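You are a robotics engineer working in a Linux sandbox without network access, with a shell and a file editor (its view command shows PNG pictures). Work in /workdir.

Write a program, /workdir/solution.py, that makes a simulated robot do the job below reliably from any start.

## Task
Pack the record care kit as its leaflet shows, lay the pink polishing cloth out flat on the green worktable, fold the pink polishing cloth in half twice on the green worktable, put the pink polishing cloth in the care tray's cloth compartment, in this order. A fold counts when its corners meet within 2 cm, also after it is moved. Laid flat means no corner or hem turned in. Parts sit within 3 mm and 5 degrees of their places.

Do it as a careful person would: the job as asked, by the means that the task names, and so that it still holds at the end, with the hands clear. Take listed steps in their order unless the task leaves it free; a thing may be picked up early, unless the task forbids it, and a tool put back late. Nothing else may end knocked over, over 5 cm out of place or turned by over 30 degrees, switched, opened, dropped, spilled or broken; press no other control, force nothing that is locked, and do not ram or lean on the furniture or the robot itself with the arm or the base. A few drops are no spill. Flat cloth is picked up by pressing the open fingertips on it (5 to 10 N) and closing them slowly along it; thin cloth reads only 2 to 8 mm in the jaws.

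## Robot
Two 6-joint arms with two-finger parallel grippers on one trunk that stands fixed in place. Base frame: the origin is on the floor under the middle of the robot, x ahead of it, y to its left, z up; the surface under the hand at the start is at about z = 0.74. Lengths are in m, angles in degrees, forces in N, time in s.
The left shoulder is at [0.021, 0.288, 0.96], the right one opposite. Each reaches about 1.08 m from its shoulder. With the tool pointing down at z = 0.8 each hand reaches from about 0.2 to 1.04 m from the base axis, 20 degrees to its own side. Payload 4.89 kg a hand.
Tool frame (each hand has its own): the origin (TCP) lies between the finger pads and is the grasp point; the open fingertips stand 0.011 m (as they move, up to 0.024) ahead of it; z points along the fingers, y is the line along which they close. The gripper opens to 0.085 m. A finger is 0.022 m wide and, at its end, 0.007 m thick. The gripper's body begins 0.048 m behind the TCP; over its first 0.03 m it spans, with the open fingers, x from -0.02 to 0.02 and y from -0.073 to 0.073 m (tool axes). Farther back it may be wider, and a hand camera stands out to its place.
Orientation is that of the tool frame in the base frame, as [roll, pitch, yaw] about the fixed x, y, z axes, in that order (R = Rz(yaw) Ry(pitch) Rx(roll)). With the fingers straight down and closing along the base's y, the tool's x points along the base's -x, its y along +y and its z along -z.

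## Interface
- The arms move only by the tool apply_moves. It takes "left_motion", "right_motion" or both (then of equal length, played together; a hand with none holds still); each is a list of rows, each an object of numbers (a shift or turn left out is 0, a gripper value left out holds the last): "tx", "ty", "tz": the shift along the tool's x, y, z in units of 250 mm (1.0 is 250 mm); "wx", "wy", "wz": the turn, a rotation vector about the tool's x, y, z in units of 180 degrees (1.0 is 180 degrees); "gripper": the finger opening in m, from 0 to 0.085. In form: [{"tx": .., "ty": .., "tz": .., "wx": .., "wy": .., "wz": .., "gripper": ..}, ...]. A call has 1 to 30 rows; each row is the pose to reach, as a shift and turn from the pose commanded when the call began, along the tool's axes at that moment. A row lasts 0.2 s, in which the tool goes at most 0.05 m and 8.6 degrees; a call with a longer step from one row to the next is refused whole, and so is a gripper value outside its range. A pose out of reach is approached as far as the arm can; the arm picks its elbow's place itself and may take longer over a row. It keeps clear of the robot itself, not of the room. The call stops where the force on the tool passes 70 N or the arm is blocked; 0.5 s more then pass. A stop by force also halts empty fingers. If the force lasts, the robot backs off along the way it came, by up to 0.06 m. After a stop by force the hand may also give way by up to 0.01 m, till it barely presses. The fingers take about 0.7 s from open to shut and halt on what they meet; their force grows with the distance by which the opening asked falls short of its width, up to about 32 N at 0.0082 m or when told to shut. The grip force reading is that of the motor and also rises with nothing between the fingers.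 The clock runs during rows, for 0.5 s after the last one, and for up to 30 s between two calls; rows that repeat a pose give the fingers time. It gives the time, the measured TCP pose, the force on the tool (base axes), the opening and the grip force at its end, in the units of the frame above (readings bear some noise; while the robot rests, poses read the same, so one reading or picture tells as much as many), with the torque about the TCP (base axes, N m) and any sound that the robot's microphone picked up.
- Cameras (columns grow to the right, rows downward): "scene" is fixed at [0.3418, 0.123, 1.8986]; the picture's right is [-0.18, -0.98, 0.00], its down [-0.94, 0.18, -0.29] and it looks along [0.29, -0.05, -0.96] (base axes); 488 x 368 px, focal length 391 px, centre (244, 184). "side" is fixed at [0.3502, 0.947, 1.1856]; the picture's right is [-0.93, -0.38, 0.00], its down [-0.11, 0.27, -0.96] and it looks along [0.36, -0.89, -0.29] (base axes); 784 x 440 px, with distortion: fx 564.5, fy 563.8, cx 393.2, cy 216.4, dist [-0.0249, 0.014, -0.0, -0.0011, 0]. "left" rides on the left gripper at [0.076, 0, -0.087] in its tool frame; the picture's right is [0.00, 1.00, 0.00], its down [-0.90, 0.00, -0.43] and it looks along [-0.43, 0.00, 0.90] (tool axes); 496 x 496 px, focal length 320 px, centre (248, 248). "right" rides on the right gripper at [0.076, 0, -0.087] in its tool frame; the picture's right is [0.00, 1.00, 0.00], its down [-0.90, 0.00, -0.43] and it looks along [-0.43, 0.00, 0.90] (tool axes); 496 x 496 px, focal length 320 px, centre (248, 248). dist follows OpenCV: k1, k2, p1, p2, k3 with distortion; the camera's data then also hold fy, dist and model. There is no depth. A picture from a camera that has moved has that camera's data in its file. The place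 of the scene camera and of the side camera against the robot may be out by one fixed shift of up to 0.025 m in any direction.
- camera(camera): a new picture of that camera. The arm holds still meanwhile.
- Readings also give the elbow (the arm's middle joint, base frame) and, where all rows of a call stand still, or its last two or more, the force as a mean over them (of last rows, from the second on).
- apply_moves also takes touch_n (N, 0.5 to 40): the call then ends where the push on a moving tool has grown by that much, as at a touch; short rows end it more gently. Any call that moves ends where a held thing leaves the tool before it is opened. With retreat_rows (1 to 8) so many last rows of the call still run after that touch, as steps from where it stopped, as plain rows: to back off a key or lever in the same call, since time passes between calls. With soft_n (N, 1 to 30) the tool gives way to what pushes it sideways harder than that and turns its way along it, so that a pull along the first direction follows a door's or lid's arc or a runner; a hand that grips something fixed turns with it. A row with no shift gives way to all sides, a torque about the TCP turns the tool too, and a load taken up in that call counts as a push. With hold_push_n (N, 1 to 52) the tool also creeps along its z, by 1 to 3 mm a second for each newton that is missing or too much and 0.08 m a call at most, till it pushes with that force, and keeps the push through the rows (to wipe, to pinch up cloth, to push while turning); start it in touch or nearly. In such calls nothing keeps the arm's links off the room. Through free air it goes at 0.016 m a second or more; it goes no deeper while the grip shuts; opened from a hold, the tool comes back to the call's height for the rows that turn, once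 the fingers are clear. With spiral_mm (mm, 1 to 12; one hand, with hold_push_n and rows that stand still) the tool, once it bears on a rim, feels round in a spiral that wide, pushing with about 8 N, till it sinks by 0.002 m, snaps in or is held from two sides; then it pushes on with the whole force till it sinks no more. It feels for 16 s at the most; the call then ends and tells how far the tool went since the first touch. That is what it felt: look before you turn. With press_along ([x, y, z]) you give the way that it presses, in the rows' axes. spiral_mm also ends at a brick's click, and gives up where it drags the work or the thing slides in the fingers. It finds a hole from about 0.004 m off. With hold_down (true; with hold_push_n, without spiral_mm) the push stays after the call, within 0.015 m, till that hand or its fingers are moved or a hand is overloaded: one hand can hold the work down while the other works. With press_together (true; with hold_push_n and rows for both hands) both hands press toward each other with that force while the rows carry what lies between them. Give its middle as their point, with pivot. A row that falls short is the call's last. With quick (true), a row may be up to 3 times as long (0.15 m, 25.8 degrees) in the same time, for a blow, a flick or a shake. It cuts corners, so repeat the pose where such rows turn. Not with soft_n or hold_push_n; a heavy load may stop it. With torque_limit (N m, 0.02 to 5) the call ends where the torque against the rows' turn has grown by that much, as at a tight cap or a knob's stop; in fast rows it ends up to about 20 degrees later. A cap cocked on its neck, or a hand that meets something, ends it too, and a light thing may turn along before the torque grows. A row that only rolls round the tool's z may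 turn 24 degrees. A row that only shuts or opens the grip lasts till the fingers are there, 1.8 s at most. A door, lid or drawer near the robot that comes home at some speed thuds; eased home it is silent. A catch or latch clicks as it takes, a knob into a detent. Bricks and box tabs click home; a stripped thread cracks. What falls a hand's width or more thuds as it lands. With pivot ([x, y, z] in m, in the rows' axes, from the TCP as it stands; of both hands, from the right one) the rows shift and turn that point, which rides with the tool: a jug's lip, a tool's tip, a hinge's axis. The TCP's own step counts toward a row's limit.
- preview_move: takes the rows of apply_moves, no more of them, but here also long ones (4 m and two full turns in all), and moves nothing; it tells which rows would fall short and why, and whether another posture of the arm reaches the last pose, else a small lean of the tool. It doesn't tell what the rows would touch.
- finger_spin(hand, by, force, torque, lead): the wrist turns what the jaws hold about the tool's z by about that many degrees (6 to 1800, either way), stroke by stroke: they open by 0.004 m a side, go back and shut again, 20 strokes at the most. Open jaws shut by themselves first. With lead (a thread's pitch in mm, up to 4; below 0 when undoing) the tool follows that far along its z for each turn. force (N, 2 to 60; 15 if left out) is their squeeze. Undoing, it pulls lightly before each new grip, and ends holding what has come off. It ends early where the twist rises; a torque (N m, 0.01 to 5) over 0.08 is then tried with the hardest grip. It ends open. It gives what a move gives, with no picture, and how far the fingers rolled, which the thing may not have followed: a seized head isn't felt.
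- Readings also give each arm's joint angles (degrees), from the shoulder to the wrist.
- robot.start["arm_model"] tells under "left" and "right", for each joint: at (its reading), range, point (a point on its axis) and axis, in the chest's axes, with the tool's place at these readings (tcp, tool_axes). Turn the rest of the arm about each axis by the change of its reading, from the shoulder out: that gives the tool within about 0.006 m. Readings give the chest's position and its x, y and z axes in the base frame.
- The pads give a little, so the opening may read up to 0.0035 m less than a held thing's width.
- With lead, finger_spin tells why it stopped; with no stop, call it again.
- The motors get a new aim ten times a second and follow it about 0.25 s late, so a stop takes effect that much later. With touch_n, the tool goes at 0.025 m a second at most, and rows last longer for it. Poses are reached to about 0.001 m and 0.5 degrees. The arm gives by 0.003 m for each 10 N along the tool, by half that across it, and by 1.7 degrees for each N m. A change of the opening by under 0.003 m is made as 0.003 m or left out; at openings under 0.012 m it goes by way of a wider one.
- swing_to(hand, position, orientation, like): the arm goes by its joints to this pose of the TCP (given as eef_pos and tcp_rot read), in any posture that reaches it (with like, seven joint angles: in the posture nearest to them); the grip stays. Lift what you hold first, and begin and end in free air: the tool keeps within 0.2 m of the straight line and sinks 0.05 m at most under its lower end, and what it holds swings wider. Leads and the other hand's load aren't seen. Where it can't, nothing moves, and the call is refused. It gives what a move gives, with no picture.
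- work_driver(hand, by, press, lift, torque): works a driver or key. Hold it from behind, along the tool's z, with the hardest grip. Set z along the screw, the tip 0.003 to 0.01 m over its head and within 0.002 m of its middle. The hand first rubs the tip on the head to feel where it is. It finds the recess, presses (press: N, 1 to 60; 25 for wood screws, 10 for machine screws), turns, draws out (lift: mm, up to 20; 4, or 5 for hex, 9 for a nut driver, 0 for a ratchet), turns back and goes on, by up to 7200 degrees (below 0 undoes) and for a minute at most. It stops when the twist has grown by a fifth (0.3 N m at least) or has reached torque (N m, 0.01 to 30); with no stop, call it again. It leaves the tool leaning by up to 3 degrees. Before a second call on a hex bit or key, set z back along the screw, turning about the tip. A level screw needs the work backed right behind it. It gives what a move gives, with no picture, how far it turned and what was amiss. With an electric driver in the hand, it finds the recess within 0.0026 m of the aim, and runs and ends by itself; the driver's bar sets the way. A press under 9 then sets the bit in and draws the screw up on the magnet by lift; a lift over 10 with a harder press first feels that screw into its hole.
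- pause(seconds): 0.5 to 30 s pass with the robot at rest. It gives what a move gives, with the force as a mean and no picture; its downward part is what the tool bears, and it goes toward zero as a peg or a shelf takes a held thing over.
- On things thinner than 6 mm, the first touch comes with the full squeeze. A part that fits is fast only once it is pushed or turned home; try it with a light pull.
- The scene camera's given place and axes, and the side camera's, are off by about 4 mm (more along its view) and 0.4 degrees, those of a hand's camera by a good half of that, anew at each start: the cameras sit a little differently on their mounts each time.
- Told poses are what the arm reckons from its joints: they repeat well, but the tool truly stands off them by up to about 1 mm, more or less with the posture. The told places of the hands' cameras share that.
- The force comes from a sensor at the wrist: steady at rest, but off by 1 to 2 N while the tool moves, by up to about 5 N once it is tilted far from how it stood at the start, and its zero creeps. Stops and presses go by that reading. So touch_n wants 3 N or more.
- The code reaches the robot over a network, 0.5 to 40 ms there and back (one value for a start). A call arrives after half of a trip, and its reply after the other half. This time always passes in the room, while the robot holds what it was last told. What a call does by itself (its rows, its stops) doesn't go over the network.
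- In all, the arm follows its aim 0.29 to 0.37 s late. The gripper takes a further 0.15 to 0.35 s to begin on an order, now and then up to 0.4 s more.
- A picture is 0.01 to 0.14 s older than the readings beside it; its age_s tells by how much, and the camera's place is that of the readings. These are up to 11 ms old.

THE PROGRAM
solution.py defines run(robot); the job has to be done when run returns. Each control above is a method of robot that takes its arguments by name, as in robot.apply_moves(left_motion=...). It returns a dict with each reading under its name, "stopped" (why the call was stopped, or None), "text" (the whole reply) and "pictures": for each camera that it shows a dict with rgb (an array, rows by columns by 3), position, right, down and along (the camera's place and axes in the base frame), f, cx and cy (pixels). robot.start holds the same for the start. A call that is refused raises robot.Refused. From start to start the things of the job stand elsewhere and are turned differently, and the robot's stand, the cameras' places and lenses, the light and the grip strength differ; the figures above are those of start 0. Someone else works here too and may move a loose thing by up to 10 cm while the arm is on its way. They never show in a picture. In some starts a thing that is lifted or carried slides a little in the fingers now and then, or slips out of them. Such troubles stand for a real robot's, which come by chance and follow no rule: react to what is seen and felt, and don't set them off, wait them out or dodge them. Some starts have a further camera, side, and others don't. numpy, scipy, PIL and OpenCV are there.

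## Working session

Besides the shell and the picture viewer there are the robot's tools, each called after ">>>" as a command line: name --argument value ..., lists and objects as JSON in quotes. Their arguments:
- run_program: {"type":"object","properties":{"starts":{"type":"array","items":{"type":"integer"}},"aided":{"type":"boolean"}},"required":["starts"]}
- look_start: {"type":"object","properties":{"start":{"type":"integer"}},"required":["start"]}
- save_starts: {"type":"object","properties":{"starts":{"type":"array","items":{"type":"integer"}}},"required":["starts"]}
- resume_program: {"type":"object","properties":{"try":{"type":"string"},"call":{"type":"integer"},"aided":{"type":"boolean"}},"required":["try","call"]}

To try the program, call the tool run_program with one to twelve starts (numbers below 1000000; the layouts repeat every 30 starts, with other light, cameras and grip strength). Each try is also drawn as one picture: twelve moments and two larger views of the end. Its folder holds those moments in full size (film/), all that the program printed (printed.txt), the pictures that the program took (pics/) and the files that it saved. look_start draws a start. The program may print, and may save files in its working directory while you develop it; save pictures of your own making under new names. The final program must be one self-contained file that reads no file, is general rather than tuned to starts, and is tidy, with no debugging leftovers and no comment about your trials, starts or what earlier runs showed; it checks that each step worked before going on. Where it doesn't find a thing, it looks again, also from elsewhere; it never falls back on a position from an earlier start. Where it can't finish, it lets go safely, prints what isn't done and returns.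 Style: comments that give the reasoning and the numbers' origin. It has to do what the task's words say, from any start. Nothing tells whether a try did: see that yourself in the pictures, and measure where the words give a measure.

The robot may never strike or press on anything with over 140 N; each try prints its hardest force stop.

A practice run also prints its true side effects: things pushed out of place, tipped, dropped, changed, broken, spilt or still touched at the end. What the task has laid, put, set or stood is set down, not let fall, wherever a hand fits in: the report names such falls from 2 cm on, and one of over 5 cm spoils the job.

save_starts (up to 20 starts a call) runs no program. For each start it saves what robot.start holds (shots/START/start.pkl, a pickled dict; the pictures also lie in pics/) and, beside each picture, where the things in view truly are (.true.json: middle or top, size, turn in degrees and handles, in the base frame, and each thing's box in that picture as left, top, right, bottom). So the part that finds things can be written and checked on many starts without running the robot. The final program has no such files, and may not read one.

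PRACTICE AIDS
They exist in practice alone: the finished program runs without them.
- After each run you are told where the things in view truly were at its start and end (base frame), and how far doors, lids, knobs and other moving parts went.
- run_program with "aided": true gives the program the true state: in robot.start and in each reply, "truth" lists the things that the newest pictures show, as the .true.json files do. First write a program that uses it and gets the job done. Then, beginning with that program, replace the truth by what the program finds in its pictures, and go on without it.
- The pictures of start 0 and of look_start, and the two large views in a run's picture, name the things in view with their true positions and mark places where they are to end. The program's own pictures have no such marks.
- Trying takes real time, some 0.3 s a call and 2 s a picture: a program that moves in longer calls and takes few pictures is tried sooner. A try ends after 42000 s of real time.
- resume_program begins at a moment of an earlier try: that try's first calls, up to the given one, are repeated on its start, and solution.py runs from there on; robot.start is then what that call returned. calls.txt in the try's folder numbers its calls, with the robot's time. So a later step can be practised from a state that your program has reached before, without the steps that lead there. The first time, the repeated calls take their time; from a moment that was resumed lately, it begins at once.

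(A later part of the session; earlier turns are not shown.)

```bash
cd /workdir; cat dev/build.sh; for f in c0 n1 n3; do echo "#### $f"; cat dev/$f.py; done; ls -t dev | head -30 | tr '\n' ' '; echo; cat src/25_kit.py src/50_bench.py; grep -n "TRAY_TOP\b.*=\|FOAM_TOP\|POCKET_FLOOR.*=\|TRAY_SIZE.*=\|BOARD_Z.*=" src/*.py | head
```

```text
#!/bin/bash
cd /workdir; cat $(ls src/*.py | grep -v 90_run) dev/shim.py dev/trace.py "$@" > solution.py
#### c0
def truth(tag):
    t = TRUTH.get('pink polishing cloth')
    if not t: return np.zeros((4, 3))
    C = np.array(t['own_corners']); d = lambda i, j: '%.0f' % (1000 * dist(C[i], C[j]))
    log('CLOTH', tag, *['%.0f,%.0f,%.0f' % tuple((c - [0, 0, TABLE_Z]) * 1000) for c in C], 'open', t['lies_open'], 'top %.0f' % (1000 * (t['top_z'] - TABLE_Z)), 'd', d(0, 1), d(1, 2), d(2, 3), d(3, 0), 'x', d(0, 2), d(1, 3)); LAST[:] = C; return C
LAST = np.zeros((4, 3))
def who(tip):
    d = dist(LAST[:, :2], tip); return '*%d' % d.argmin() if d.min() < 0.015 else '-'
_see = ClothHands.see
def see(self, *a, **k):
    o = _see(self, *a, **k); C = truth('see'); q = o.quad()
    log('  OUT sides', (dist(q, np.roll(q, -1, 0)) * 1000).round(), 'span', (1000 * o.spans()).round(), 'area %.3f' % (o.area / CLOTH_SIDE ** 2), 'FLAT' * bool(lies_flat(o, .955, False)), o.real.all(), *['%.0f,%.0f:%.2f%s' % (*c.tip * 1000, c.chance, who(c.tip)) for c in sorted(o.corners(), key=lambda c: -c.chance)[:5]])
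    return o
ClothHands.see = see
_lg = ClothHands.let_go
def lg(self, *hands, **kw):
    SPY[0].camera('scene'); truth('letgo'); _lg(self, *hands, **kw)
ClothHands.let_go = lg
_dr = ClothHands.drape
def dr(self, hands, *a, **kw):
    SPY[0].camera('side' if 'side' in SPY[0].start.get('pictures', {'side': 1}) else 'scene'); truth('hanging')
    log('  GRIP', *['%s:%s/%.0f' % (h[0], dist(LAST, self.tip(h)).argmin(), 1000 * dist(LAST, self.tip(h)).min()) for h in hands], '%.0f' % (1000 * dist(*map(self.tip, HANDS))), a[0])
    return _dr(self, hands, *a, **kw)
ClothHands.drape = dr
_pi = ClothHands.close
def pi(self, hands, *a, **k):
    g = {h: self.arms.gap(h) for h in hands}; _pi(self, hands, *a, **k)
    if SPY[0].tag.startswith(('fold_twice', 'stow')): SPY[0].camera(list(hands)[0]); truth('taken')
    log('  PINCH', *['%s %.0f,%.0f g%.0f lean%.0f -> %.1f;' % (h[0], *self.tip(h)[:2] * 1000, g[h] * 1000, np.hypot(*self.lean(h)), 1000 * self.arms.gap(h)) for h in hands])
ClothHands.close = pi
_su = ClothHands.survey
def su(self):
    _su(self); log('SPOT', self.spot, self.far_x, TRUTH.get('green worktable', {}).get('top'))
ClothHands.survey = su
trace(Flattener, 'smooth', 'spread', 'pull', 'draw', 'lay_flat', enter=True); trace(Folder, 'fold_once', 'fold_twice', enter=True); trace(Stower, 'stow', 'put_away', enter=True); trace(ClothHands, 'take', 'drape')

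def prepare(robot):
    """Stock, the two parts left of the board, survey."""
    r = Spy(robot); SPY.append(r); bench = Bench(r)
    bench.take_stock(); _pickle.dump((bench.mount, bench.tray), open('mount.pkl', 'wb'))
    if not _os.environ.get('NOPACK'):
        packer = Packer(bench)
        for part in [p for p in KIT if TN[p.name].startswith(('silver', 'blue'))]:
            for k in range(1, 5):
                if part not in bench.packed and (part not in bench.loose or part.middle(bench.loose[part])[1] > bench.tray[1, 3] + 0.12 or k > 1): packer.pack(part, k)
    f = Stower(bench); return r, f
def variant(n, salt=0):
    import zlib
    return zlib.crc32(repr((salt, SPY[0].start['pictures']['scene']['rgb'][::40, ::40].sum())).encode()) % n
def guarded(body):
    def run(robot):
        try: body(*prepare(robot)); log('DONE')
        except GiveUp as e: log('GIVEUP', e)
        except Exception:
            import traceback; log('CRASH', traceback.format_exc())
        SPY[0].camera('scene'); truth('end')
    return run
def cheat():
    """Corner chances and pairs from the truth."""
    def worth(self, c): return (1.0 if dist(LAST[:, :2], c.tip).min() < 0.009 else 0.3 if who(c.tip) != '-' else 0.05) * c.chance * 0.4 ** sum(dist(c.tip, p) < 0.04 for p in self.tried)
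    Flattener.worth = worth
    old = Flattener.pairs
    def pairs(self, cloth, corners):
        odd = lambda a, b: (dist(LAST[:, :2], a.tip).argmin() - dist(LAST[:, :2], b.tip).argmin()) % 2
        return sorted([(w * (1 if odd(a, b) else 0.05), a, b) for w, a, b in old(self, cloth, corners)], key=lambda e: -e[0])
    Flattener.pairs = pairs
LIMIT = [4800]
_see2 = ClothHands.see
def see2(self, *a, **k):
    if _time.time() - SPY[0].t0 > LIMIT[0] and SPY[0].tag.startswith('lay_flat'):
        _see2(self, *a, **k); raise GiveUp('dev time')
    return _see2(self, *a, **k)
ClothHands.see = see2
#### n1
LIMIT[0] = 1500
import random as _random
ORDER = [0, 1, 2, 3]; AX = [AHEAD]
def look_truth():
    SPY[0].camera('scene'); return np.array(TRUTH['pink polishing cloth']['own_corners']) * 1000, 1000 * (TRUTH['pink polishing cloth']['top_z'] - TABLE_Z)
def now_truth(): return np.array(TRUTH['pink polishing cloth']['own_corners']) * 1000, 1000 * (TRUTH['pink polishing cloth']['top_z'] - TABLE_Z)
def f0(a): return ' '.join('%4.0f' % x for x in a)
def strip_order(u):
    S, top = now_truth(); far = np.argsort(-S[:, :2] @ u)
    a, b = far[:2]; na = [k for k in far[2:] if (k - a) % 2][0]; nb = [k for k in far[2:] if k != na][0]
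    ORDER[:] = [a, b, nb, na] if S[a, 2] + S[na, 2] > S[b, 2] + S[nb, 2] else [b, a, na, nb]
    return S[ORDER], top
def rec(tag, cloth):
    u = AX[0]; F, top = now_truth(); F = F[ORDER]; D = F - F[0]
    err = max(dist(a, b) for a in F for b in F)
    log('R', tag, 'v%d' % SPY[0].n, '| al', f0(D[1:, :2] @ u), 'lat', f0(D[1:, :2] @ left_of(u)), 'dz', f0(D[1:, 2]), 'top %.0f' % top, '| err %.0f' % err, 'spans %s' % (1000 * cloth.spans()).round(1), 'real %.0f' % (_time.time() - SPY[0].t0))
_lf = lies_folded
def lies_folded(cloth, length, tol):
    ok = _lf(cloth, length, tol)
    try:
        if length > 0.2:
            u = AX[0] = -left_of(cloth.axis(LEFT)); S, top = strip_order(u); v = left_of(u)
            log('R strip', ok, 'v%d' % SPY[0].n, 'far', f0([(S[1] - S[0])[:2] @ u, (S[1] - S[0])[:2] @ v]), 'near', f0([(S[2] - S[3])[:2] @ u, (S[2] - S[3])[:2] @ v]), 'top %.0f' % top, 'spans', (1000 * cloth.spans()).round(), 'real %.0f' % (_time.time() - SPY[0].t0))
        else: rec('quarter %s' % ok, cloth)
    except Exception as e: log('R ?', ok, (1000 * cloth.spans()).round())
    return ok
_see3 = ClothHands.see
def see3(self, *a, **k):
    o = _see3(self, *a, **k)
    if len(a) > 1 and a[1] > POCKET_FLOOR:
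        L = lambda P: apply(inverse(self.bench.tray), np.insert(P, 2, 0, axis=1))[:, :2] - [CLOTH_BAY[0], 0]
        Q = L(o.quad()); d = Q[1] - Q[0] + Q[2] - Q[3]
        log('R lie turn %.0f' % ((bearing(d) + 45) % 90 - 45), 'mid', (1000 * Q.mean(0)).round(), 'over %.0f' % (1000 * outside(CLOTH_BAY[1], L(o.points)).max()), 'tail', (1000 * L(now_truth()[0][:, :2] / 1000).mean(0)).round(), 'z', (now_truth()[0][:, 2] - 755).round(), 'bay', self.bay.round(2))
        rec('tray', o); _pickle.dump((self.bench.tray, self.bench.mount, self.bench.gains), open('tray%d.pkl' % SPY[0].n, 'wb'))
    return o
ClothHands.see = see3
_pa = Stower.put_away
def pa(self, *a):
    ok = _pa(self, *a); log('R put_away', ok); return ok
Stower.put_away = pa
def tell(owner, name, text):
    old = getattr(owner, name)
    def g(self, *a, **k):
        r = old(self, *a, **k); log('R', name, text(self, r, *a)); return r
    setattr(owner, name, g)
tell(Folder, 'raise_arch', lambda s, r, fold, hems, out: 'None' if r is None else '%s gap %.1f' % ((1000 * (r - hems)).round(), 1000 * s.arms.gap('right')))
tell(Folder, 'clamp_arch', lambda s, r, *a: '%s %.1f' % (r, 1000 * s.arms.gap('left')))
tell(Flattener, 'lay_flat', lambda s, r, *a: 'open %s area %.3f real %.0f' % (TRUTH['pink polishing cloth']['lies_open'], r.area / CLOTH_SIDE ** 2, _time.time() - SPY[0].t0))
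_tk = ClothHands.take
def tk(self, *a, **k):
    r = _tk(self, *a, **k)
    if SPY[0].tag.startswith('stow'): log('R stowgrip', r, *['%.1f' % (1000 * self.arms.gap(h)) for h in k if h in HANDS])
    return r
ClothHands.take = tk
trace(Packer, 'pack', enter=True); trace(Packer, 'pick', 'insert', 'set_down', 'all_seated')
#### n3
LIMIT[0] = 560
def body(r, f):
    f.survey()
    for k in range(2):
        cloth = f.fold(f.lay_flat(k > 0), 0.002)
        if cloth: f.put_away(cloth, 0); break
run = guarded(body)
mine.py cv.py clean_085.py c0.py n3.py n1.py w1.py w0.py W.sh wv.py cs4.py cs3.py cs2.py sp.py sq.py clean_076.py lint.py mock.py mock2.py st6.py st5.py u1.py r0.py mkr.py st4.py st3.py st2.py st.py n2.py wb.py 
# ------------------------------------------------------------------------------------------------
# The kit
# ------------------------------------------------------------------------------------------------

# Heights in the tray. Its frame has z = 0 on the room's floor, and x along it toward the pockets.
POCKET_FLOOR, FOAM_TOP, TRAY_TOP = 0.755, 0.765, 0.773
POCKET_DEPTH = FOAM_TOP - POCKET_FLOOR
TRAY_SIZE = np.array([0.420, 0.190])
POCKET_PLAY = 0.002                 # a pocket is this much wider than its part


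def outline(size, spacing):
    """Points round a circle (size: diameter) or a rectangle (length, width), and their outward normals."""
    if len(size) == 1:
        outward = toward(np.linspace(0, 360, max(6, round(np.pi * size[0] / spacing)), endpoint=False)).T
        return outward * size[0] / 2, outward
    points, normals = [], []
    for outward in np.array([[1.0, 0], [0, 1], [-1, 0], [0, -1]]):
        count = max(2, round(abs(outward[::-1] @ size) / spacing))
        points.append((outward / 2 + outward[::-1] * ((np.arange(count)[:, None] + 0.5) / count - 0.5)) * size)
        normals.append(np.tile(outward, (count, 1)))
    return np.vstack(points), np.vstack(normals)


def outside(size, points):
    """How far points lie outside such an outline; negative within."""
    if len(size) == 1:
        return np.hypot(points[..., 0], points[..., 1]) - size[0] / 2
    return np.maximum(abs(points[..., 0]) - size[0] / 2, abs(points[..., 1]) - size[1] / 2)


def block_distance(across, above):
    """Distance from an upright block, given how far a point lies outside its outline and its height range."""
    return np.hypot(np.maximum(across, 0), np.maximum(above, 0)) + np.minimum(np.maximum(across, above), 0)


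# ------------------------------------------------------------------------------------------------
# What is known of the bench
# ------------------------------------------------------------------------------------------------

SAFE_Z = 0.89                       # the TCP's height at which shut fingers pass over the tall bottle
PARKED = {"left": tool([0.40, 0.60, 1.05]), "right": tool([0.42, -0.45, 1.05])}
TRAY_MET = 0.35                     # a true fit meets about 0.7 of the tray's borders, a false one under 0.2


def overlook(point, height, yaw=0.0, lean=12.0):
    """A tool pose whose camera is that high over the table and has the point clear of the fingers."""
    frame = tool(np.zeros(3), yaw, lean * toward(yaw))
    eye = np.array([*(np.asarray(point)[:2] - 0.03 * height * toward(yaw)), TABLE_Z + height])
    return shifted(frame, eye - apply(frame, CAMERA_IN_TOOL[:3, 3]))


@functools.lru_cache(maxsize=None)
def hand_points(opening):
    """Points over the gripper, its camera and the wrist, for clearance checks; the first 60 are on a fingertip."""
    weights = np.array([np.prod(np.where(list(itertools.product((0, 1), repeat=3)), mix, 1 - np.array(mix)), 1)
                        for mix in itertools.product((0, 0.33, 0.67, 1), (0, 0.25, 0.5, 0.75, 1), (0, 0.5, 1))])
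    camera = [(x, y, z) for z in (-0.072, -0.125) for x in (0.04, 0.10) for y in (-0.028, 0.028)]
    wrist = [(x, y, z) for z in (-0.16, -0.30) for x in (-0.06, 0.06) for y in (-0.06, 0.06)]
    return np.vstack([weights @ block for block in [*hand_blocks(opening), np.array(camera), np.array(wrist)]])


class Bench:
    """The tray and the parts as last seen, and the cameras that see them."""

    def __init__(self, robot):
        self.robot = robot
        self.arms = Arms(robot)
        self.mount = {hand: np.eye(4) for hand in HANDS}
        self.gains = {}
        self.tray = None
        self.loose = {}             # part -> frame
        self.packed = []
        self.wide_views = []

    def look(self, hand):
        picture = self.robot.camera(camera=hand)["pictures"][hand]
        if hand not in self.gains:      # each camera's first view is a wide one
            view = View(picture, opening=self.arms.gap(hand))
            self.gains[hand] = white_balance(view.smooth[view.clear > 0])
        return View(picture, self.mount[hand], self.arms.gap(hand), self.gains[hand])

    def view_from(self, hand, frame):
        """Go there over the top of everything, and take a picture."""
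        here = self.arms.aim[hand]
        way = [at_height(here, SAFE_Z)] if here[2, 3] < SAFE_Z - 0.005 else []
        self.arms.travel(**{hand: way + [frame]})
        return self.look(hand)

    def places(self):
        return {**self.loose, **{part: self.tray @ part.pocket for part in self.packed}}

    def clearance(self, points, but=None):
        """The least distance of these points from the parts and the tray."""
        local = apply(inverse(self.tray), points)
        foam, cloth = (outside(size, local - [x, 0, 0]) for x, size in (FOAM_BAY, CLOTH_BAY))
        walls = np.maximum(outside(TRAY_SIZE, local), -np.minimum(foam, cloth))
        least = min(block_distance(across, local[:, 2] - top).min()
                    for across, top in ((walls, TRAY_TOP), (foam, FOAM_TOP), (cloth, POCKET_FLOOR)))
        for part, frame in self.places().items():
            near = points[dist(points, part.middle(frame)) < np.hypot(part.radius, part.height / 2) + 0.03]
            if part is not but and len(near):
                least = min(least, part.distance(apply(inverse(frame), near)).min())
        return least

    def without_parts(self, view, extra=()):
        """A copy of the view in which the known parts block the sight."""
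        other = copy.copy(view)
        other.clear = view.clear.copy()
        for part, frame in [*self.places().items(), *extra]:
            other.hide(apply(frame, part.edge))
        return other

    def track_tray(self, views, held=()):
        """Bring the tray's place up to date, searching if it has been moved; False if it isn't to be seen."""
        def fit_from(frame):
            self.tray = frame
            return refine_tray(frame, [self.without_parts(view, held) for view in views], self.packed)[::2]

        before = self.tray
        fits = [] if before is None else [fit_from(before)]
        if not fits or fits[0][1] < 1.5 * TRAY_MET:
            fits.append(fit_from(search_tray(views, self.packed, before)))
        frame, met = max(fits, key=lambda fit: fit[1])
        # In deep shade few borders are met; then it does if the search comes out at the old place.
        seen = met > TRAY_MET or (before is not None and dist(fits[1][0][:3, 3], before[:3, 3]) < 0.003)
        self.tray = frame if seen else before
        return seen

    def calibrate(self, hand, far_views):
        """A hand camera sits some millimetres off its told place, more than the pockets' 1 mm of play.

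        Seen from three sides, the tray gives its own place and the camera's seat together.
        """
        for _ in range(3):
            middle = apply(self.tray, [FOAM_BAY[0], 0, 0])[:2]
            slack = self.arms.slack_yaw(hand, middle)
            views = [self.view_from(hand, tool([*(middle + 0.04 * toward(slack + yaw)), z], slack + yaw))
                     for yaw, z in ((-100, 0.90), (5, 0.95), (110, 0.89))]
            frame, mount, met = refine_tray(self.tray, views + far_views, self.packed, mount=self.mount[hand])
            if min(refine_tray(frame, [view], self.packed, reaches=(2,))[2] for view in views) > TRAY_MET:
                self.tray, self.mount[hand] = frame, mount
                return
            # The views disagree, so the tray was moved meanwhile.
            for view in views + far_views:
                view.frame = view.told @ self.mount[hand]
            far_views = [self.view_from(hand, overlook(middle, 0.42))]
            self.track_tray(far_views)
        raise GiveUp("the tray could not be measured")

    def overview(self, round_number=0):
        """Views of the right half of the table from high up; each further round stands elsewhere."""
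        offset = 0.07 * toward(137 * round_number) * (round_number > 0)
        middle = np.array([0.53, -0.20]) if self.tray is None else self.tray[:2, 3] - [0.08, 0]
        spots = [middle + offset + [0, y] for y in (-0.14, 0.03, 0.20, 0.37)[:3 + (round_number > 0)]]
        spots.sort(key=lambda spot: spot[1] * np.sign(middle[1] - self.arms.aim["right"][1, 3] + 1e-6))
        self.wide_views = [self.view_from("right", overlook(spot, 0.42)) for spot in spots]
        return self.wide_views

    def take_stock(self):
        """Find the tray, calibrate the right camera on it and find the parts."""
        self.arms.travel(grip={hand: WIDE_OPEN for hand in HANDS}, left=PARKED["left"],
                         right=overlook([0.53, -0.34], 0.42))
        for round_number in range(4):
            views = self.overview(round_number)
            if self.track_tray(views):
                self.calibrate("right", views)
                self.loose = search_parts(KIT, views, self.tray, {})
                return
        raise GiveUp("the tray was not found")

    def recheck(self, views):
        """Drop what these views should show and don't, and look in them for what is missing."""
        for part, frame in list(self.loose.items()):
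            shown = [view for view in views if view.sees(view.project(apply(frame, part.edge))).mean() > 0.8]
            if shown:
                score, frame = slide(part, [frame], shown, square_of_shifts(0.004, 0.001))[0]
                if likeness(part, frame, shown)[0] < DOUBTFUL:
                    del self.loose[part]
        missing = [part for part in KIT if part not in self.places()]
        if missing:
            self.loose.update(search_parts(missing, views, self.tray, self.places()))

    def is_seated(self, part, views):
        """Whether the views show the part down in its pocket; one on the rim stands 10 mm higher."""
        home = self.tray @ part.pocket
        frame = refine(part.seated, home, views, (0, 1) if part.round else (0, 1, 5), (4, 3, 2))
        return (dist(frame[:3, 3], home[:3, 3]) < 0.0025 and turn_between(frame, home) < 4
                and likeness(part.seated, frame, views)[0] > DOUBTFUL)

    def hunt(self, part):
        """Search the table and the tray for a lost part, from new places each time."""
        for round_number in range(4):
            views = self.overview(round_number)
            self.track_tray(views)
            self.recheck(views)
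            if part not in self.loose:
                self.loose.update(search_parts([part], views, self.tray, self.places(), on_tray=True))
            if part in self.loose:
                return
        raise GiveUp(f"the {part.name} was not found")


src/20_view.py:7:BOARD_Z = 0.749                     # the work board under the tray is 9 mm thick
src/25_kit.py:6:POCKET_FLOOR, FOAM_TOP, TRAY_TOP = 0.755, 0.765, 0.773
src/25_kit.py:7:POCKET_DEPTH = FOAM_TOP - POCKET_FLOOR
src/25_kit.py:8:TRAY_SIZE = np.array([0.420, 0.190])
src/42_tray.py:16:        points.append(np.insert(ring + [x, 0], 2, TRAY_TOP, axis=1))
src/44_search.py:123:    return (TABLE_Z, BOARD_Z) if beyond > 0.01 else (BOARD_Z, POCKET_FLOOR, FOAM_TOP, TRAY_TOP)
src/50_bench.py:63:                    for across, top in ((walls, TRAY_TOP), (foam, FOAM_TOP), (cloth, POCKET_FLOOR)))
src/68_stow.py:55:        off_tray = outside(TRAY_SIZE, apply(inverse(self.bench.tray), np.insert(places, 2, 0, axis=1)))
```

```bash
cd /workdir; for r in 075_start857 075_start856 072_start916; do echo == $r; grep "^R\|CRASH\|DONE" runs/$r/printed.txt | cut -c1-220 | head -24; tail -1 runs/$r/calls.txt; done; cat dev/mock2.py; cat src/10_arms.py
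```

```text
== 075_start857
201 324.8 s camera
== 075_start856
200 311.6 s camera
== 072_start916
234 386.0 s camera
"""Dry run of the cloth code on drawn pictures: python dev/mock2.py [start]"""
import sys,os,runpy,numpy as np,cv2
sys.path.insert(0,'/workdir/dev'); from mock import *
n=int(sys.argv[1]) if len(sys.argv)>1 else 0; r=Robot(n); T={t['name']:t for t in r.truth}; os.makedirs('/tmp/mock',exist_ok=True); os.chdir('/tmp/mock')
G=runpy.run_path('/workdir/solution.py'); G=G['run'].__globals__
tx,ty=T['green worktable']['top'][:2]; C=np.array(T['pink polishing cloth']['own_corners'])[:,:2]
d=G['unit'](C[2]-C[3]); l=G['left_of'](d); a=C[3]; b=C[2]
shape=[np.array([a,a+.07*d-.0*l-.05*l, (a+b)/2-.04*l, b-.05*d-.05*l, b, b-.05*d+.05*l,(a+b)/2+.16*l,a+.05*d+.07*l])]
def cam(s,camera):
    p=dict(s.start['pictures'].get(camera,s.start['pictures']['scene']))
    if camera in s.p:
        R=s.R[camera]; p.update(position=s.p[camera]+R@[.076,0,-.087],right=R[:,1],down=R@[-.903,0,-.43],along=R@[-.43,0,.903])
        V=G['View'](p); im=np.zeros((496,496,3),'u1')+90
        P=V.on_plane(np.dstack(np.meshgrid(np.arange(496),np.arange(496))),.74)
        im[(P[...,0]>tx-.32)&(P[...,0]<tx+.27)&(abs(P[...,1]-ty)<.70)]=(117,136,114); im[(P[...,0]>tx-.29)&(P[...,0]<tx+.06)&(abs(P[...,1]-ty)<.2)]=(168,148,123)
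        cv2.fillPoly(im,[V.project(np.insert(shape[0],2,.759 if shape[0][:,1].mean()<ty+.2 else .742,axis=1)).clip(-3000,3000).round().astype('i4')],(135,60,80)); p['rgb']=im
    return dict(pictures={camera:p},truth=s.truth,stopped=None,text='')
Robot.camera=cam
def ts(self): self.packed=list(G["KIT"]); self.tray=G['pose']([*T['record care tray']['centre'][:2],0],G['spin'](G['UP'],T['record care tray']['yaw']))
G['Bench'].take_stock=ts; G['Bench'].track_tray=lambda s,*a: True
sq=np.array([[-1,-1],[1,-1],[1,1],[-1,1.]])
def after(cls,name,f):
    g=getattr(cls,name)
    def h(self,*a,**k): x=g(self,*a,**k); shape[0]=f(self,*a); return x
    setattr(cls,name,h)
def pulled(s,c,*a):
    a=s.landing; d=G['unit'](C[2]-a); l=G['left_of'](d); b=a+.25*d
    return np.array([a,a+.05*d-.05*l,b-.05*d-.05*l,b,b-.05*d+.05*l,(a+b)/2+.16*l,a+.05*d+.05*l])
F=G['Stower']; R=lambda a:G['spin'](G['UP'],a)[:2,:2].T; W=[0]
def wiped(s,*a): W[0]+=1; return s.spot+sq*([.118,.122] if W[0]<4 else .128)
after(F,'pull',pulled); after(F,'smooth',wiped); after(F,'spread',wiped); after(F,'fold_once',lambda s,*a:s.place+(sq*[.128,.064])@R(15)); after(F,'stow',lambda s,*a:s.place+sq*.064); after(F,'fold_twice',lambda s,*a:s.place+sq*.064@R(15))
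HE=[0]
def he(view,near,out):
    HE[0]+=1; l=G['left_of'](out); h=.128 if HE[0]%2 else .11; return np.array([near-h*l,near+h*l])-(0 if HE[0]%2 else .012)*out
G['hem_ends']=he
ST=[]; MS=[]; HD=[1]; pl=G['Arms'].play
def play(self,tracks,*a,**k):
    for h,t in tracks.items():
        m=max(self.stretch(h,f) for f in t); ST.append(round(m,3))
        if m>.99: G['log']('OVERSTRETCH',h,m)
    if G['SPY'][0].tag.startswith('fold_twice'):
        from scipy.spatial import cKDTree
        n=len(next(iter(tracks.values()))); gr=(a[0] if a else k.get('grip')) or {}
        for i in range(n):
            P=[G['apply'](tracks[h][i] if h in tracks else self.aim[h],G['hand_points'](round(max(self.gap(h),gr[h] if isinstance(gr.get(h),float) else 0),3))) for h in ('left','right')]
            HD.append(cKDTree(P[0]).query(P[1])[0].min()); MS.extend(round(self.stretch(h,t[i]),2) for h,t in tracks.items())
        G['log']('HD',round(min(HD[-n:]),3))
    return pl(self,tracks,*a,**k)
G['Arms'].play=play
os.environ['NOPACK']='1'; G['run'](r); print(n,'sim time',round(r.t),'max stretch',max(ST))
print('min stretch',min(MS),'least hand distance',round(min(HD),3))
# ------------------------------------------------------------------------------------------------
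# Arms
# ------------------------------------------------------------------------------------------------

DOWN = np.diag([-1.0, 1.0, -1.0])   # fingers down, closing along y, camera on the robot's side
WIDE_OPEN = 0.085
# Lengths read off arm_model. The wrist lies beside the plane of upper arm and forearm.
SHOULDER_Z, ARM_LENGTH, WRIST_OFFSET, WRIST_LINK, WRIST_TO_TCP = 0.96, 0.425 + 0.392, 0.133, 0.100, 0.242
WRIST_RANGE = 168.0                 # the last joint has +-175 degrees
FULL_STRETCH = 0.98                 # beyond this the elbow is so straight that moves fall short


def tool(position, yaw=0.0, lean=(0.0, 0.0)):
    """Fingers down, turned by yaw; lean is a level vector (degrees long) that the body tips toward."""
    return pose(position, spin([-lean[1], lean[0], 0], np.hypot(*lean)) @ spin(UP, yaw) @ DOWN)


def fingertip(opening):
    """How far the fingertips stand ahead of the TCP: 11 mm open, 24 mm shut, on a 57 mm link's arc."""
    link = 0.05715
    return 0.024 - link * (0.9957 - np.sqrt(1 - ((opening / 2 - 0.0053) / link) ** 2))


class Arms:
    """Moves the hands through base-frame poses. Rows count from the last commanded pose, so that is kept."""

    def __init__(self, robot):
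        self.robot = robot
        self.reply = robot.start
        self.axis = {hand: np.array(robot.start["arm_model"][hand]["point"][0][:2]) for hand in HANDS}
        self.aim = {hand: self.pose(hand) for hand in HANDS}

    def pose(self, hand):
        rotation = Rotation.from_euler("xyz", self.reply[hand + "_tcp_rot"], degrees=True)
        return pose(self.reply[hand + "_eef_pos"], rotation.as_matrix())

    def gap(self, hand):
        return self.reply[hand + "_finger_gap"]

    def force(self, hand):
        return np.array(self.reply[hand + "_ft_force"])

    def slack_yaw(self, hand, position):
        """The yaw at which the wrist's last joint is in the middle of its range there."""
        reach = np.asarray(position)[:2] - self.axis[hand]
        beside = np.degrees(np.arcsin(min(WRIST_OFFSET / np.linalg.norm(reach), 0.9)))
        return bearing(reach) + (beside if hand == "left" else -beside)

    def stretch(self, hand, frame):
        """The share of their joint length that upper arm and forearm have to span for this tool pose."""
        wrist = apply(frame, [0, 0, -WRIST_TO_TCP])
        radius = np.sqrt(max(dist(wrist[:2], self.axis[hand]) ** 2 - WRIST_OFFSET ** 2, 0))
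        # The link before the wrist lies in the arm's plane, square to the tool.
        link = WRIST_LINK * unit([-frame[2, 2], frame[:2, 2] @ toward(self.slack_yaw(hand, wrist))])
        return dist([radius, wrist[2] - SHOULDER_Z], link) / ARM_LENGTH

    def split(self, hand, frame):
        """A tool pose's lean (a rotation vector) and its yaw, unwrapped into the wrist's range."""
        lean = swing(UP, -frame[:3, 2])
        middle = self.slack_yaw(hand, frame[:3, 3])
        yaw = bearing(-(lean.T @ frame[:3, 0]))
        return Rotation.from_matrix(lean).as_rotvec(), middle + wrap(yaw - middle)

    def wrist_allows(self, hand, frame):
        return abs(self.split(hand, frame)[1] - self.slack_yaw(hand, frame[:3, 3])) < WRIST_RANGE

    def rows_needed(self, hand, start, goal, step, turn):
        (lean_a, yaw_a), (lean_b, yaw_b) = self.split(hand, start), self.split(hand, goal)
        sweep = np.degrees(dist(lean_a, lean_b)), abs(yaw_b - yaw_a)
        angle = np.hypot(*sweep) + 0.4 * min(sweep)
        return max(1, int(np.ceil(max(dist(start[:3, 3], goal[:3, 3]) / step, angle / turn))))

    def line(self, hand, start, goal, count):
        """Poses on the straight way to the goal; the yaw goes round the way that the wrist can."""
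        (lean_a, yaw_a), (lean_b, yaw_b) = self.split(hand, start), self.split(hand, goal)
        return [pose(start[:3, 3] + s * (goal[:3, 3] - start[:3, 3]),
                     Rotation.from_rotvec(lean_a + s * (lean_b - lean_a)).as_matrix()
                     @ spin(UP, yaw_a + s * (yaw_b - yaw_a)) @ DOWN)
                for s in np.arange(1, count + 1) / count]

    def route(self, goals, step=0.048, turn=8.2):
        """For each hand, poses through its list of goals; both hands reach each goal together."""
        goals = {hand: way if isinstance(way, list) else [way] for hand, way in goals.items()}
        tracks = {hand: [self.aim[hand]] for hand in goals}
        for leg in zip(*goals.values()):
            count = max(self.rows_needed(hand, tracks[hand][-1], goal, step, turn)
                        for hand, goal in zip(goals, leg))
            for hand, goal in zip(goals, leg):
                tracks[hand] += self.line(hand, tracks[hand][-1], goal, count)
        return {hand: track[1:] for hand, track in tracks.items()}

    def rows(self, hand, track, openings=None):
        rows = []
        for index, frame in enumerate(track):
            change = inverse(self.aim[hand]) @ frame
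            values = [*change[:3, 3] / 0.25, *Rotation.from_matrix(change[:3, :3]).as_rotvec() / np.pi]
            rows.append(dict(zip(("tx", "ty", "tz", "wx", "wy", "wz"), map(float, values))))
            if openings is not None and openings[index] is not None:
                rows[-1]["gripper"] = float(np.clip(openings[index], 0.0, WIDE_OPEN))
        return rows

    def play(self, tracks, grip=None, sprung=False, **options):
        """Run the tracks, a pose a row, and tell whether they were run to their end.

        grip gives a hand's opening: one value for all rows, or a list with one for each.
        With sprung the hands are meant to bear on something, and stay short of their poses.
        """
        count = len(next(iter(tracks.values())))
        openings = {hand: value if isinstance(value, list) else [value] * count
                    for hand, value in (grip or {}).items()}
        for first in range(0, count, 30):
            chunk = slice(first, first + 30)
            motions = {hand + "_motion": self.rows(hand, track[chunk], openings.get(hand, [None] * count)[chunk])
                       for hand, track in tracks.items()}
            self.reply = self.robot.apply_moves(**motions, **options)
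            goals = {hand: track[chunk][-1] for hand, track in tracks.items()}
            if sprung and not self.reply["stopped"]:
                self.aim.update(goals)
                continue
            # A row that falls short ends the call without notice, so the poses are compared.
            arrived = not self.reply["stopped"] and all(
                dist(self.pose(hand)[:3, 3], goal[:3, 3]) < 0.006 and turn_between(self.pose(hand), goal) < 3
                for hand, goal in goals.items())
            # The commanded pose is never told. Readings scatter round it by 0.5 mm, so after a plain
            # move it is put halfway between goal and reading, and errors die away instead of adding up.
            for hand, goal in goals.items():
                plain = arrived and "hold_push_n" not in options
                self.aim[hand] = self.line(hand, goal, self.pose(hand), 2)[0] if plain else self.pose(hand)
            if not arrived:
                return False
        return True

    def move(self, grip=None, step=0.048, turn=8.2, settle=0, options=None, **goals):
        """Straight moves through the given poses (left=..., right=...), then `settle` rows at rest."""
        tracks = {hand: track + track[-1:] * settle for hand, track in self.route(goals, step, turn).items()}
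        return self.play(tracks, grip, **(options or {}))

    def travel(self, grip=None, **goals):
        """A brisk move through free air, with a row at rest so that a picture can follow."""
        return self.move(grip, step=0.075, turn=20.0, settle=1, options={"quick": True}, **goals)

    def set_grip(self, **openings):
        return self.play({hand: [self.aim[hand]] for hand in openings}, openings)

    def can_reach(self, **goals):
        """Whether the hands would get through these poses, by the robot's own preview."""
        tracks = self.route(goals, step=0.25, turn=60.0)
        reply = self.robot.preview_move(**{hand + "_motion": self.rows(hand, track)
                                           for hand, track in tracks.items()})
        return not any("fall short" in key for key in reply)
```

```bash
cd /workdir; cat dev/shim.py dev/trace.py dev/r0.py dev/mkr.py; for r in 075_start857 075_start856 072_start916; do echo == $r; ls runs/$r | tr '\n' ' '; grep -h "CLOTH see\|SPOT\|> spread\|> pull\|> smooth" runs/$r/log.txt | cut -c1-170 | head -30; done; cd dev; SPAN=.34 N=290 python cv.py 6 075_857:100-240 075_856:100-240 072_916:100-170 076_1033:520-600 >/dev/null
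```

```text
# ---- development shim (not part of the final program)
import time as _time, pickle as _pickle, os as _os
np.set_printoptions(precision=4, suppress=True, linewidth=220)
_log = open('log.txt', 'w', buffering=1)
def log(*a): print(*a, file=_log)
TRUTH = {}
class Spy:
    """Wraps the robot: logs calls, keeps the truth, saves pictures with their data."""
    def __init__(s, robot):
        s._r = robot; s.Refused = robot.Refused; s.n = 0; s.t0 = _time.time(); s.tag = ''
        s.start = dict(robot.start); s.note(robot.start); s.last = s.start; s.calls = 0
        if 'left_eef_pos' not in s.start:
            s.start.update(robot.pause(seconds=0.5))
        if 'arm_model' not in s.start:
            s.start['arm_model'] = {'left': {'point': [[0.06, 0.42, 0]]}, 'right': {'point': [[0.06, -0.42, 0]]}}
        s.meta = []
    def note(s, r):
        for t in r.get('truth', []) or []: TRUTH[t['name']] = t
    def camera(s, camera):
        r = s._r.camera(camera=camera); s.note(r); s.calls += 1
        p = r['pictures'][camera]; s.n += 1
        _pickle.dump(dict(pic={k: (cv2.imencode('.png', v)[1] if k == 'rgb' else v) for k, v in p.items()}, camera=camera, truth=r.get('truth'), all=dict(TRUTH), tag=s.tag,
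                          last={k: v for k, v in s.last.items() if k not in ('pictures', 'truth', 'text')}), open('v%03d.pkl' % s.n, 'wb'))
        log(' [%d] pic v%03d' % (s.calls, s.n), camera, s.tag)
        return r
    def preview_move(s, **kw):
        r = s._r.preview_move(**kw); s.calls += 1
        if any('fall short' in k for k in r): log(' [%d] preview' % s.calls, r['text'].replace('\n', ' | ')[:300])
        return r
    def __getattr__(s, name):
        f = getattr(s._r, name)
        def call(**kw):
            t0 = _time.time(); r = f(**kw); s.last = r; s.calls += 1
            hs = [h for h in HANDS if h + '_motion' in kw] or HANDS
            n = len(kw.get(hs[0] + '_motion', []))
            log(' [%d]' % s.calls, name[:5], n, {k: v for k, v in kw.items() if 'motion' not in k} or '', 'real %.0f/%.0f' % (_time.time() - t0, _time.time() - s.t0), 't', r.get('time'), r['stopped'] or '',
                *[(h[0], r[h + '_eef_pos'], r[h + '_tcp_rot'], r[h + '_ft_force'], r[h + '_finger_gap']) for h in hs],
                *[l for l in r['text'].split('\n') if not l.startswith(('time', 'left', 'right', 'chest', 'truth'))])
            return r
        return call

def _short(x):
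    if isinstance(x, Part): return x.name
    if isinstance(x, np.ndarray): return ('T%s/%.0f' % (x[:3, 3].round(4), angle_between(x[:3, 2], UP))) if x.shape == (4, 4) else str(x.round(3)) if x.size < 9 else 'arr'
    if isinstance(x, (tuple, list)): return '(' + ','.join(map(_short, x[:6])) + ')'
    if isinstance(x, dict): return '{' + ','.join(_short(k) for k in x) + '}'
    if isinstance(x, (float, np.floating)): return '%.4g' % x
    if isinstance(x, (bool, np.bool_, int, str, type(None), np.integer)): return str(x)
    return '.'
SPY = []
def trace(owner, *names, enter=False):
    for name in names:
        def wrap_(f, name=name):
            def g(*a, **k):
                args = ','.join(s for s in map(_short, a) if s != '.')
                if enter:
                    log('>', name, args)
                    if SPY: old, SPY[0].tag = SPY[0].tag, name + ':' + args[:24]
                r = f(*a, **k)
                if enter and SPY: SPY[0].tag = old
                log('<', name, args[:40] if enter else args[:120], '->', _short(r)); return r
            return g
        if owner is None: globals()[name] = wrap_(globals()[name])
        else: setattr(owner, name, wrap_(getattr(owner, name)))
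TN = dict(zip([p.name for p in KIT], ['green bubble level', 'walnut record brush', 'purple stylus gel pot', 'black stylus scale', 'silver record weight', 'red stylus box', 'yellow stylus brush', 'orange cleaner bottle', 'blue cleaner bottle', 'brass spindle adapter']))
def report_parts():
    t = TRUTH.get('record care tray')
    if not t: return
    T = pose([*t['centre'][:2], 0], spin(UP, t['yaw'])); bad = []
    for p in KIT:
        q = TRUTH.get(TN[p.name])
        if q and (dist(p.middle(T @ p.pocket), q['centre']) > 0.003 or q['tilt'] > 4): bad.append((p.name, q['centre'], q['tilt']))
    log('RESULT parts not seated:', bad)

RSTATE = 'gASVYAIAAAAAAAB9lCiMBGxlZnSUjBZudW1weS5fY29yZS5tdWx0aWFycmF5lIwMX3JlY29uc3RydWN0lJOUjAVudW1weZSMB25kYXJyYXmUk5RLAIWUQwFilIeUUpQoSwFLBEsEhpRoBYwFZHR5cGWUk5SMAmY4lImIh5RSlChLA4wBPJROTk5K/////0r/////SwB0lGKJQ4AAAAAAAADwPwAAAAAAAAAAAAAAAAAAAAAAAAAAAAAAAAAAAAAAAAAAAAAAAAAA8D8AAAAAAAAAAAAAAAAAAAAAAAAAAAAAAAAAAAAAAAAAAAAAAAAAAPA/AAAAAAAAAAAAAAAAAAAAAAAAAAAAAAAAAAAAAAAAAAAAAAAAAADwP5R0lGKMBXJpZ2h0lGgEaAdLAIWUaAmHlFKUKEsBSwRLBIaUaBGJQ4AsFcxS7//vP1X+b6RIsms/QlCvD5BTYT8PmizN3GZmv7djYXURwmu/IGPqoeb/7z+ltgSIxzRtPz6DY9QFj2O/zRo4Ezs6Yb9Gxyblv0NtvxXwKPvt/+8/C6V/cz14eT8AAAAAAAAAAAAAAAAAAAAAAAAAAAAAAAAAAAAAAADwP5R0lGJ1aARoB0sAhZRoCYeUUpQoSwFLBEsEhpRoEYlDgIZAFku8+Sq/hEih9P//7z8AAAAAAAAAACROCMrKQ+c/hEih9P//779+QBZLvPkqvwAAAAAAAAAAM32Gwjveyb8AAAAAAAAAAAAAAAAAAAAAAAAAAAAA8D8AAAAAAAAAAAAAAAAAAAAAAAAAAAAAAAAAAAAAAAAAAAAAAAAAAPA/lHSUYoaULg=='; RSPOT = [0.62, 0.195]; RTOP = [0.77, -0.18]
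def resumed(body):
    def run(robot):
        import base64
        try:
            r = Spy(robot); SPY.append(r); r.camera('scene')
            bench = Bench(r); bench.mount, bench.tray = _pickle.loads(base64.b64decode(RSTATE)); bench.packed = list(KIT)
            f = Stower(bench); f.spot = np.array(RSPOT); tx, ty = RTOP; f.untouched = False
            P = f.plan.points; f.bare = (P[..., 0] > tx - 0.32) & (P[..., 0] < tx + 0.27) & (P[..., 1] > ty + 0.19) & (P[..., 1] < ty + 0.69); f.far_x = tx + 0.24
            f.place = truth('start')[:, :2].mean(0)
            body(r, f); log('DONE')
        except GiveUp as e: log('GIVEUP', e)
        except Exception:
            import traceback; log('CRASH', traceback.format_exc())
        SPY[0].camera('scene'); truth('end')
    return run
"""mkr.py RUN : state for a resumed try"""
import sys,re,base64
r='/workdir/runs/'+sys.argv[1]; l=[l for l in open(r+'/log.txt') if l.startswith('SPOT')][0]; v=[float(x) for x in re.findall(r'-?\d+\.?\d*',l)]
open('/workdir/dev/r0.py','w').write('''
RSTATE = %r; RSPOT = %r; RTOP = %r
def resumed(body):
    def run(robot):
        import base64
        try:
            r = Spy(robot); SPY.append(r); r.camera('scene')
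            bench = Bench(r); bench.mount, bench.tray = _pickle.loads(base64.b64decode(RSTATE)); bench.packed = list(KIT)
            f = Stower(bench); f.spot = np.array(RSPOT); tx, ty = RTOP; f.untouched = False
            P = f.plan.points; f.bare = (P[..., 0] > tx - 0.32) & (P[..., 0] < tx + 0.27) & (P[..., 1] > ty + 0.19) & (P[..., 1] < ty + 0.69); f.far_x = tx + 0.24
            f.place = truth('start')[:, :2].mean(0)
            body(r, f); log('DONE')
        except GiveUp as e: log('GIVEUP', e)
        except Exception:
            import traceback; log('CRASH', traceback.format_exc())
        SPY[0].camera('scene'); truth('end')
    return run
''' % (base64.b64encode(open(r+'/mount.pkl','rb').read()).decode(), v[:2], v[3:5]))
== 075_start857
calls.txt film film.png log.txt mount.pkl pics printed.txt solution.py v001.pkl v002.pkl v003.pkl v004.pkl v005.pkl v006.pkl v007.pkl v008.pkl v009.pkl v010.pkl v011.pkl v012.pkl v013.pkl v014.pkl v015.pkl v016.pkl v017.pkl v018.pkl v019.pkl v020.pkl v021.pkl v022.pkl v023.pkl v024.pkl v025.pkl v026.pkl v027.pkl v028.pkl v029.pkl v030.pkl v031.pkl v032.pkl v033.pkl v034.pkl v035.pkl v036.pkl v037.pkl SPOT [0.58  0.155] 0.8300000000000001 [0.57, -0.23, 0.74]
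CLOTH see 565,453,1 573,364,1 639,249,1 477,326,1 open 0.33 top 63 d 89 133 179 155 x 217 103
> pull ([0.566 0.454],[-0.577  0.817],76.58,0.4102,0.04)
CLOTH see 467,63,1 593,242,1 699,222,2 584,176,11 open 0.37 top 46 d 219 108 124 163 x 281 67
> spread {left,right},{left,right},[-1. -0.]
CLOTH see 437,39,1 475,260,1 512,240,1 649,103,1 open 0.58 top 45 d 224 42 194 221 x 215 234
> spread {left,right},{left,right},[1. 0.]
CLOTH see 751,45,1 538,86,1 498,272,1 743,245,1 open 0.78 top 33 d 217 190 246 200 x 340 259
> smooth [1. 0.]
CLOTH see 754,28,1 565,72,1 523,268,1 769,246,1 open 0.85 top 31 d 194 200 247 219 x 333 268
> smooth [0. 1.],0.085
CLOTH see 786,103,2 564,123,1 523,350,1 770,326,1 open 0.97 top 14 d 223 231 248 224 x 361 289
> smooth [-1. -0.],0.03928
CLOTH see 751,105,3 528,127,1 487,350,1 741,333,3 open 1.0 top 17 d 224 227 255 228 x 360 296
> spread {left,right},{left,right},[1. 0.]
CLOTH see 748,48,2 518,84,1 512,313,1 742,267,6 open 0.92 top 21 d 233 229 235 219 x 355 289
> smooth [1. 0.]
CLOTH see 779,40,1 548,74,1 526,300,1 764,267,1 open 0.97 top 14 d 233 227 240 227 x 363 290
> smooth [-0. -1.],0.0387
CLOTH see 780,4,1 554,39,1 527,265,1 773,239,1 open 0.97 top 16 d 229 228 247 235 x 363 297
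> smooth [-1. -0.],0.03751
CLOTH see 746,7,1 521,41,1 492,267,1 744,244,4 open 0.99 top 18 d 228 228 253 237 x 363 302
== 075_start856
calls.txt film film.png log.txt mount.pkl pics printed.txt solution.py v001.pkl v002.pkl v003.pkl v004.pkl v005.pkl v006.pkl v007.pkl v008.pkl v009.pkl v010.pkl v011.pkl v012.pkl v013.pkl v014.pkl v015.pkl v016.pkl v017.pkl v018.pkl v019.pkl v020.pkl v021.pkl v022.pkl v023.pkl v024.pkl v025.pkl v026.pkl v027.pkl v028.pkl v029.pkl v030.pkl v031.pkl v032.pkl v033.pkl v034.pkl v035.pkl v036.pkl v037.pkl v038.pkl v039.pkl SPOT [0.625 0.2  ] 1.03 [0.77, -0.18, 0.74]
CLOTH see 852,467,1 892,392,1 991,352,2 856,367,1 open 0.28 top 61 d 85 107 136 100 x 180 44
> pull ([0.852 0.484],[-0.818  0.576],70.89,0.2728,0.351)
CLOTH see 517,96,6 609,323,1 716,320,4 690,214,10 open 0.52 top 48 d 245 107 109 209 x 300 136
> spread {left,right},{left,right},[-1. -0.]
CLOTH see 506,84,1 482,332,1 724,286,1 613,126,1 open 0.83 top 20 d 249 246 195 115 x 297 244
> smooth [-1. -0.]
CLOTH see 464,83,1 456,331,1 699,282,1 585,126,1 open 0.85 top 16 d 248 248 193 128 x 308 242
> smooth [1. 0.],0.06784
CLOTH see 459,89,1 516,336,1 765,279,1 649,123,1 open 0.95 top 6 d 253 255 194 193 x 360 251
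> smooth [0. 1.],0.03927
CLOTH see 470,121,1 524,370,1 774,316,1 658,156,1 open 0.95 top 6 d 255 256 198 191 x 361 252
> spread {left,right},{left,right},[-1. -0.]
CLOTH see 487,65,1 489,315,1 728,328,1 666,146,1 open 0.92 top 16 d 250 239 192 196 x 357 245
> smooth [-1. -0.]
CLOTH see 455,55,1 446,310,1 699,323,1 643,141,1 open 0.96 top 12 d 255 253 190 207 x 362 260
> smooth [0. 1.],0.03924
CLOTH see 456,90,1 444,346,1 698,360,1 639,164,1 open 0.96 top 11 d 256 254 205 197 x 363 267
> smooth [-1. -0.],0.03739
CLOTH see 456,90,1 444,346,1 698,360,1 639,164,1 open 0.96 top 11 d 256 254 205 197 x 363 267
> spread {left,right},{left,right},[-1. -0.]
CLOTH see 481,71,1 497,314,1 729,329,1 666,136,1 open 0.92 top 18 d 244 232 203 196 x 358 245
== 072_start916
calls.txt film film.png log.txt mount.pkl pics printed.txt solution.py v001.pkl v002.pkl v003.pkl v004.pkl v005.pkl v006.pkl v007.pkl v008.pkl v009.pkl v010.pkl v011.pkl v012.pkl v013.pkl v014.pkl v015.pkl v016.pkl v017.pkl v018.pkl v019.pkl v020.pkl v021.pkl v022.pkl v023.pkl v024.pkl v025.pkl v026.pkl v027.pkl v028.pkl v029.pkl v030.pkl v031.pkl v032.pkl v033.pkl v034.pkl v035.pkl v036.pkl v037.pkl v038.pkl v039.pkl v040.pkl v041.pkl v042.pkl SPOT [0.62 0.2 ] 1.03 [0.77, -0.18, 0.74]
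CLOTH see 852,467,1 892,393,1 991,353,2 855,368,1 open 0.28 top 61 d 84 107 137 99 x 180 45
> pull ([0.838 0.34 ],[-0.942 -0.336],180,0,0)
CLOTH see 639,283,1 705,286,1 686,35,1 508,106,2 open 0.59 top 39 d 66 252 192 220 x 252 267
> spread {left,right},{left,right},[1. 0.]
CLOTH see 551,333,2 778,313,1 792,64,12 568,95,1 open 0.96 top 16 d 228 250 226 239 x 361 303
> smooth [1. 0.]
CLOTH see 580,332,2 831,314,1 822,59,6 589,95,1 open 0.99 top 11 d 252 255 236 237 x 365 326
> smooth [1. 0.],0.045
CLOTH see 624,328,2 875,310,1 865,55,6 632,91,1 open 0.99 top 11 d 252 255 236 237 x 364 327
> smooth [0. 1.],0.045
CLOTH see 624,370,2 877,350,1 862,95,7 632,131,1 open 0.99 top 11 d 254 256 233 239 x 364 329
> pull ([0.629 0.368],[-0.631  0.776],88.25,0.7254,0.776)
CLOTH see 520,104,19 574,248,1 769,341,6 638,202,7 open 0.52 top 37 d 155 216 191 154 x 344 79
> spread {left,right},{left,right},[-1. -0.]
CLOTH see 468,88,16 484,291,1 579,337,1 682,158,1 open 0.75 top 25 d 204 106 207 226 x 273 239
> spread {left,right},{left,right},[1. 0.]
CLOTH see 783,103,15 550,106,13 539,351,5 765,318,1 open 0.96 top 17 d 233 245 228 216 x 348 302
> smooth [1. 0.]
CLOTH see 819,98,10 578,107,14 569,350,5 801,324,1 open 0.99 top 14 d 241 243 233 227 x 355 311
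> smooth [-1. -0.],0.045
CLOTH see 776,102,10 537,110,14 525,354,5 761,327,1 open 0.98 top 14 d 239 244 238 226 x 356 312
> smooth [-0. -1.],0.045
CLOTH see 776,61,11 538,70,14 527,314,5 762,291,1 open 0.98 top 14 d 238 244 236 231 x 355 315
```

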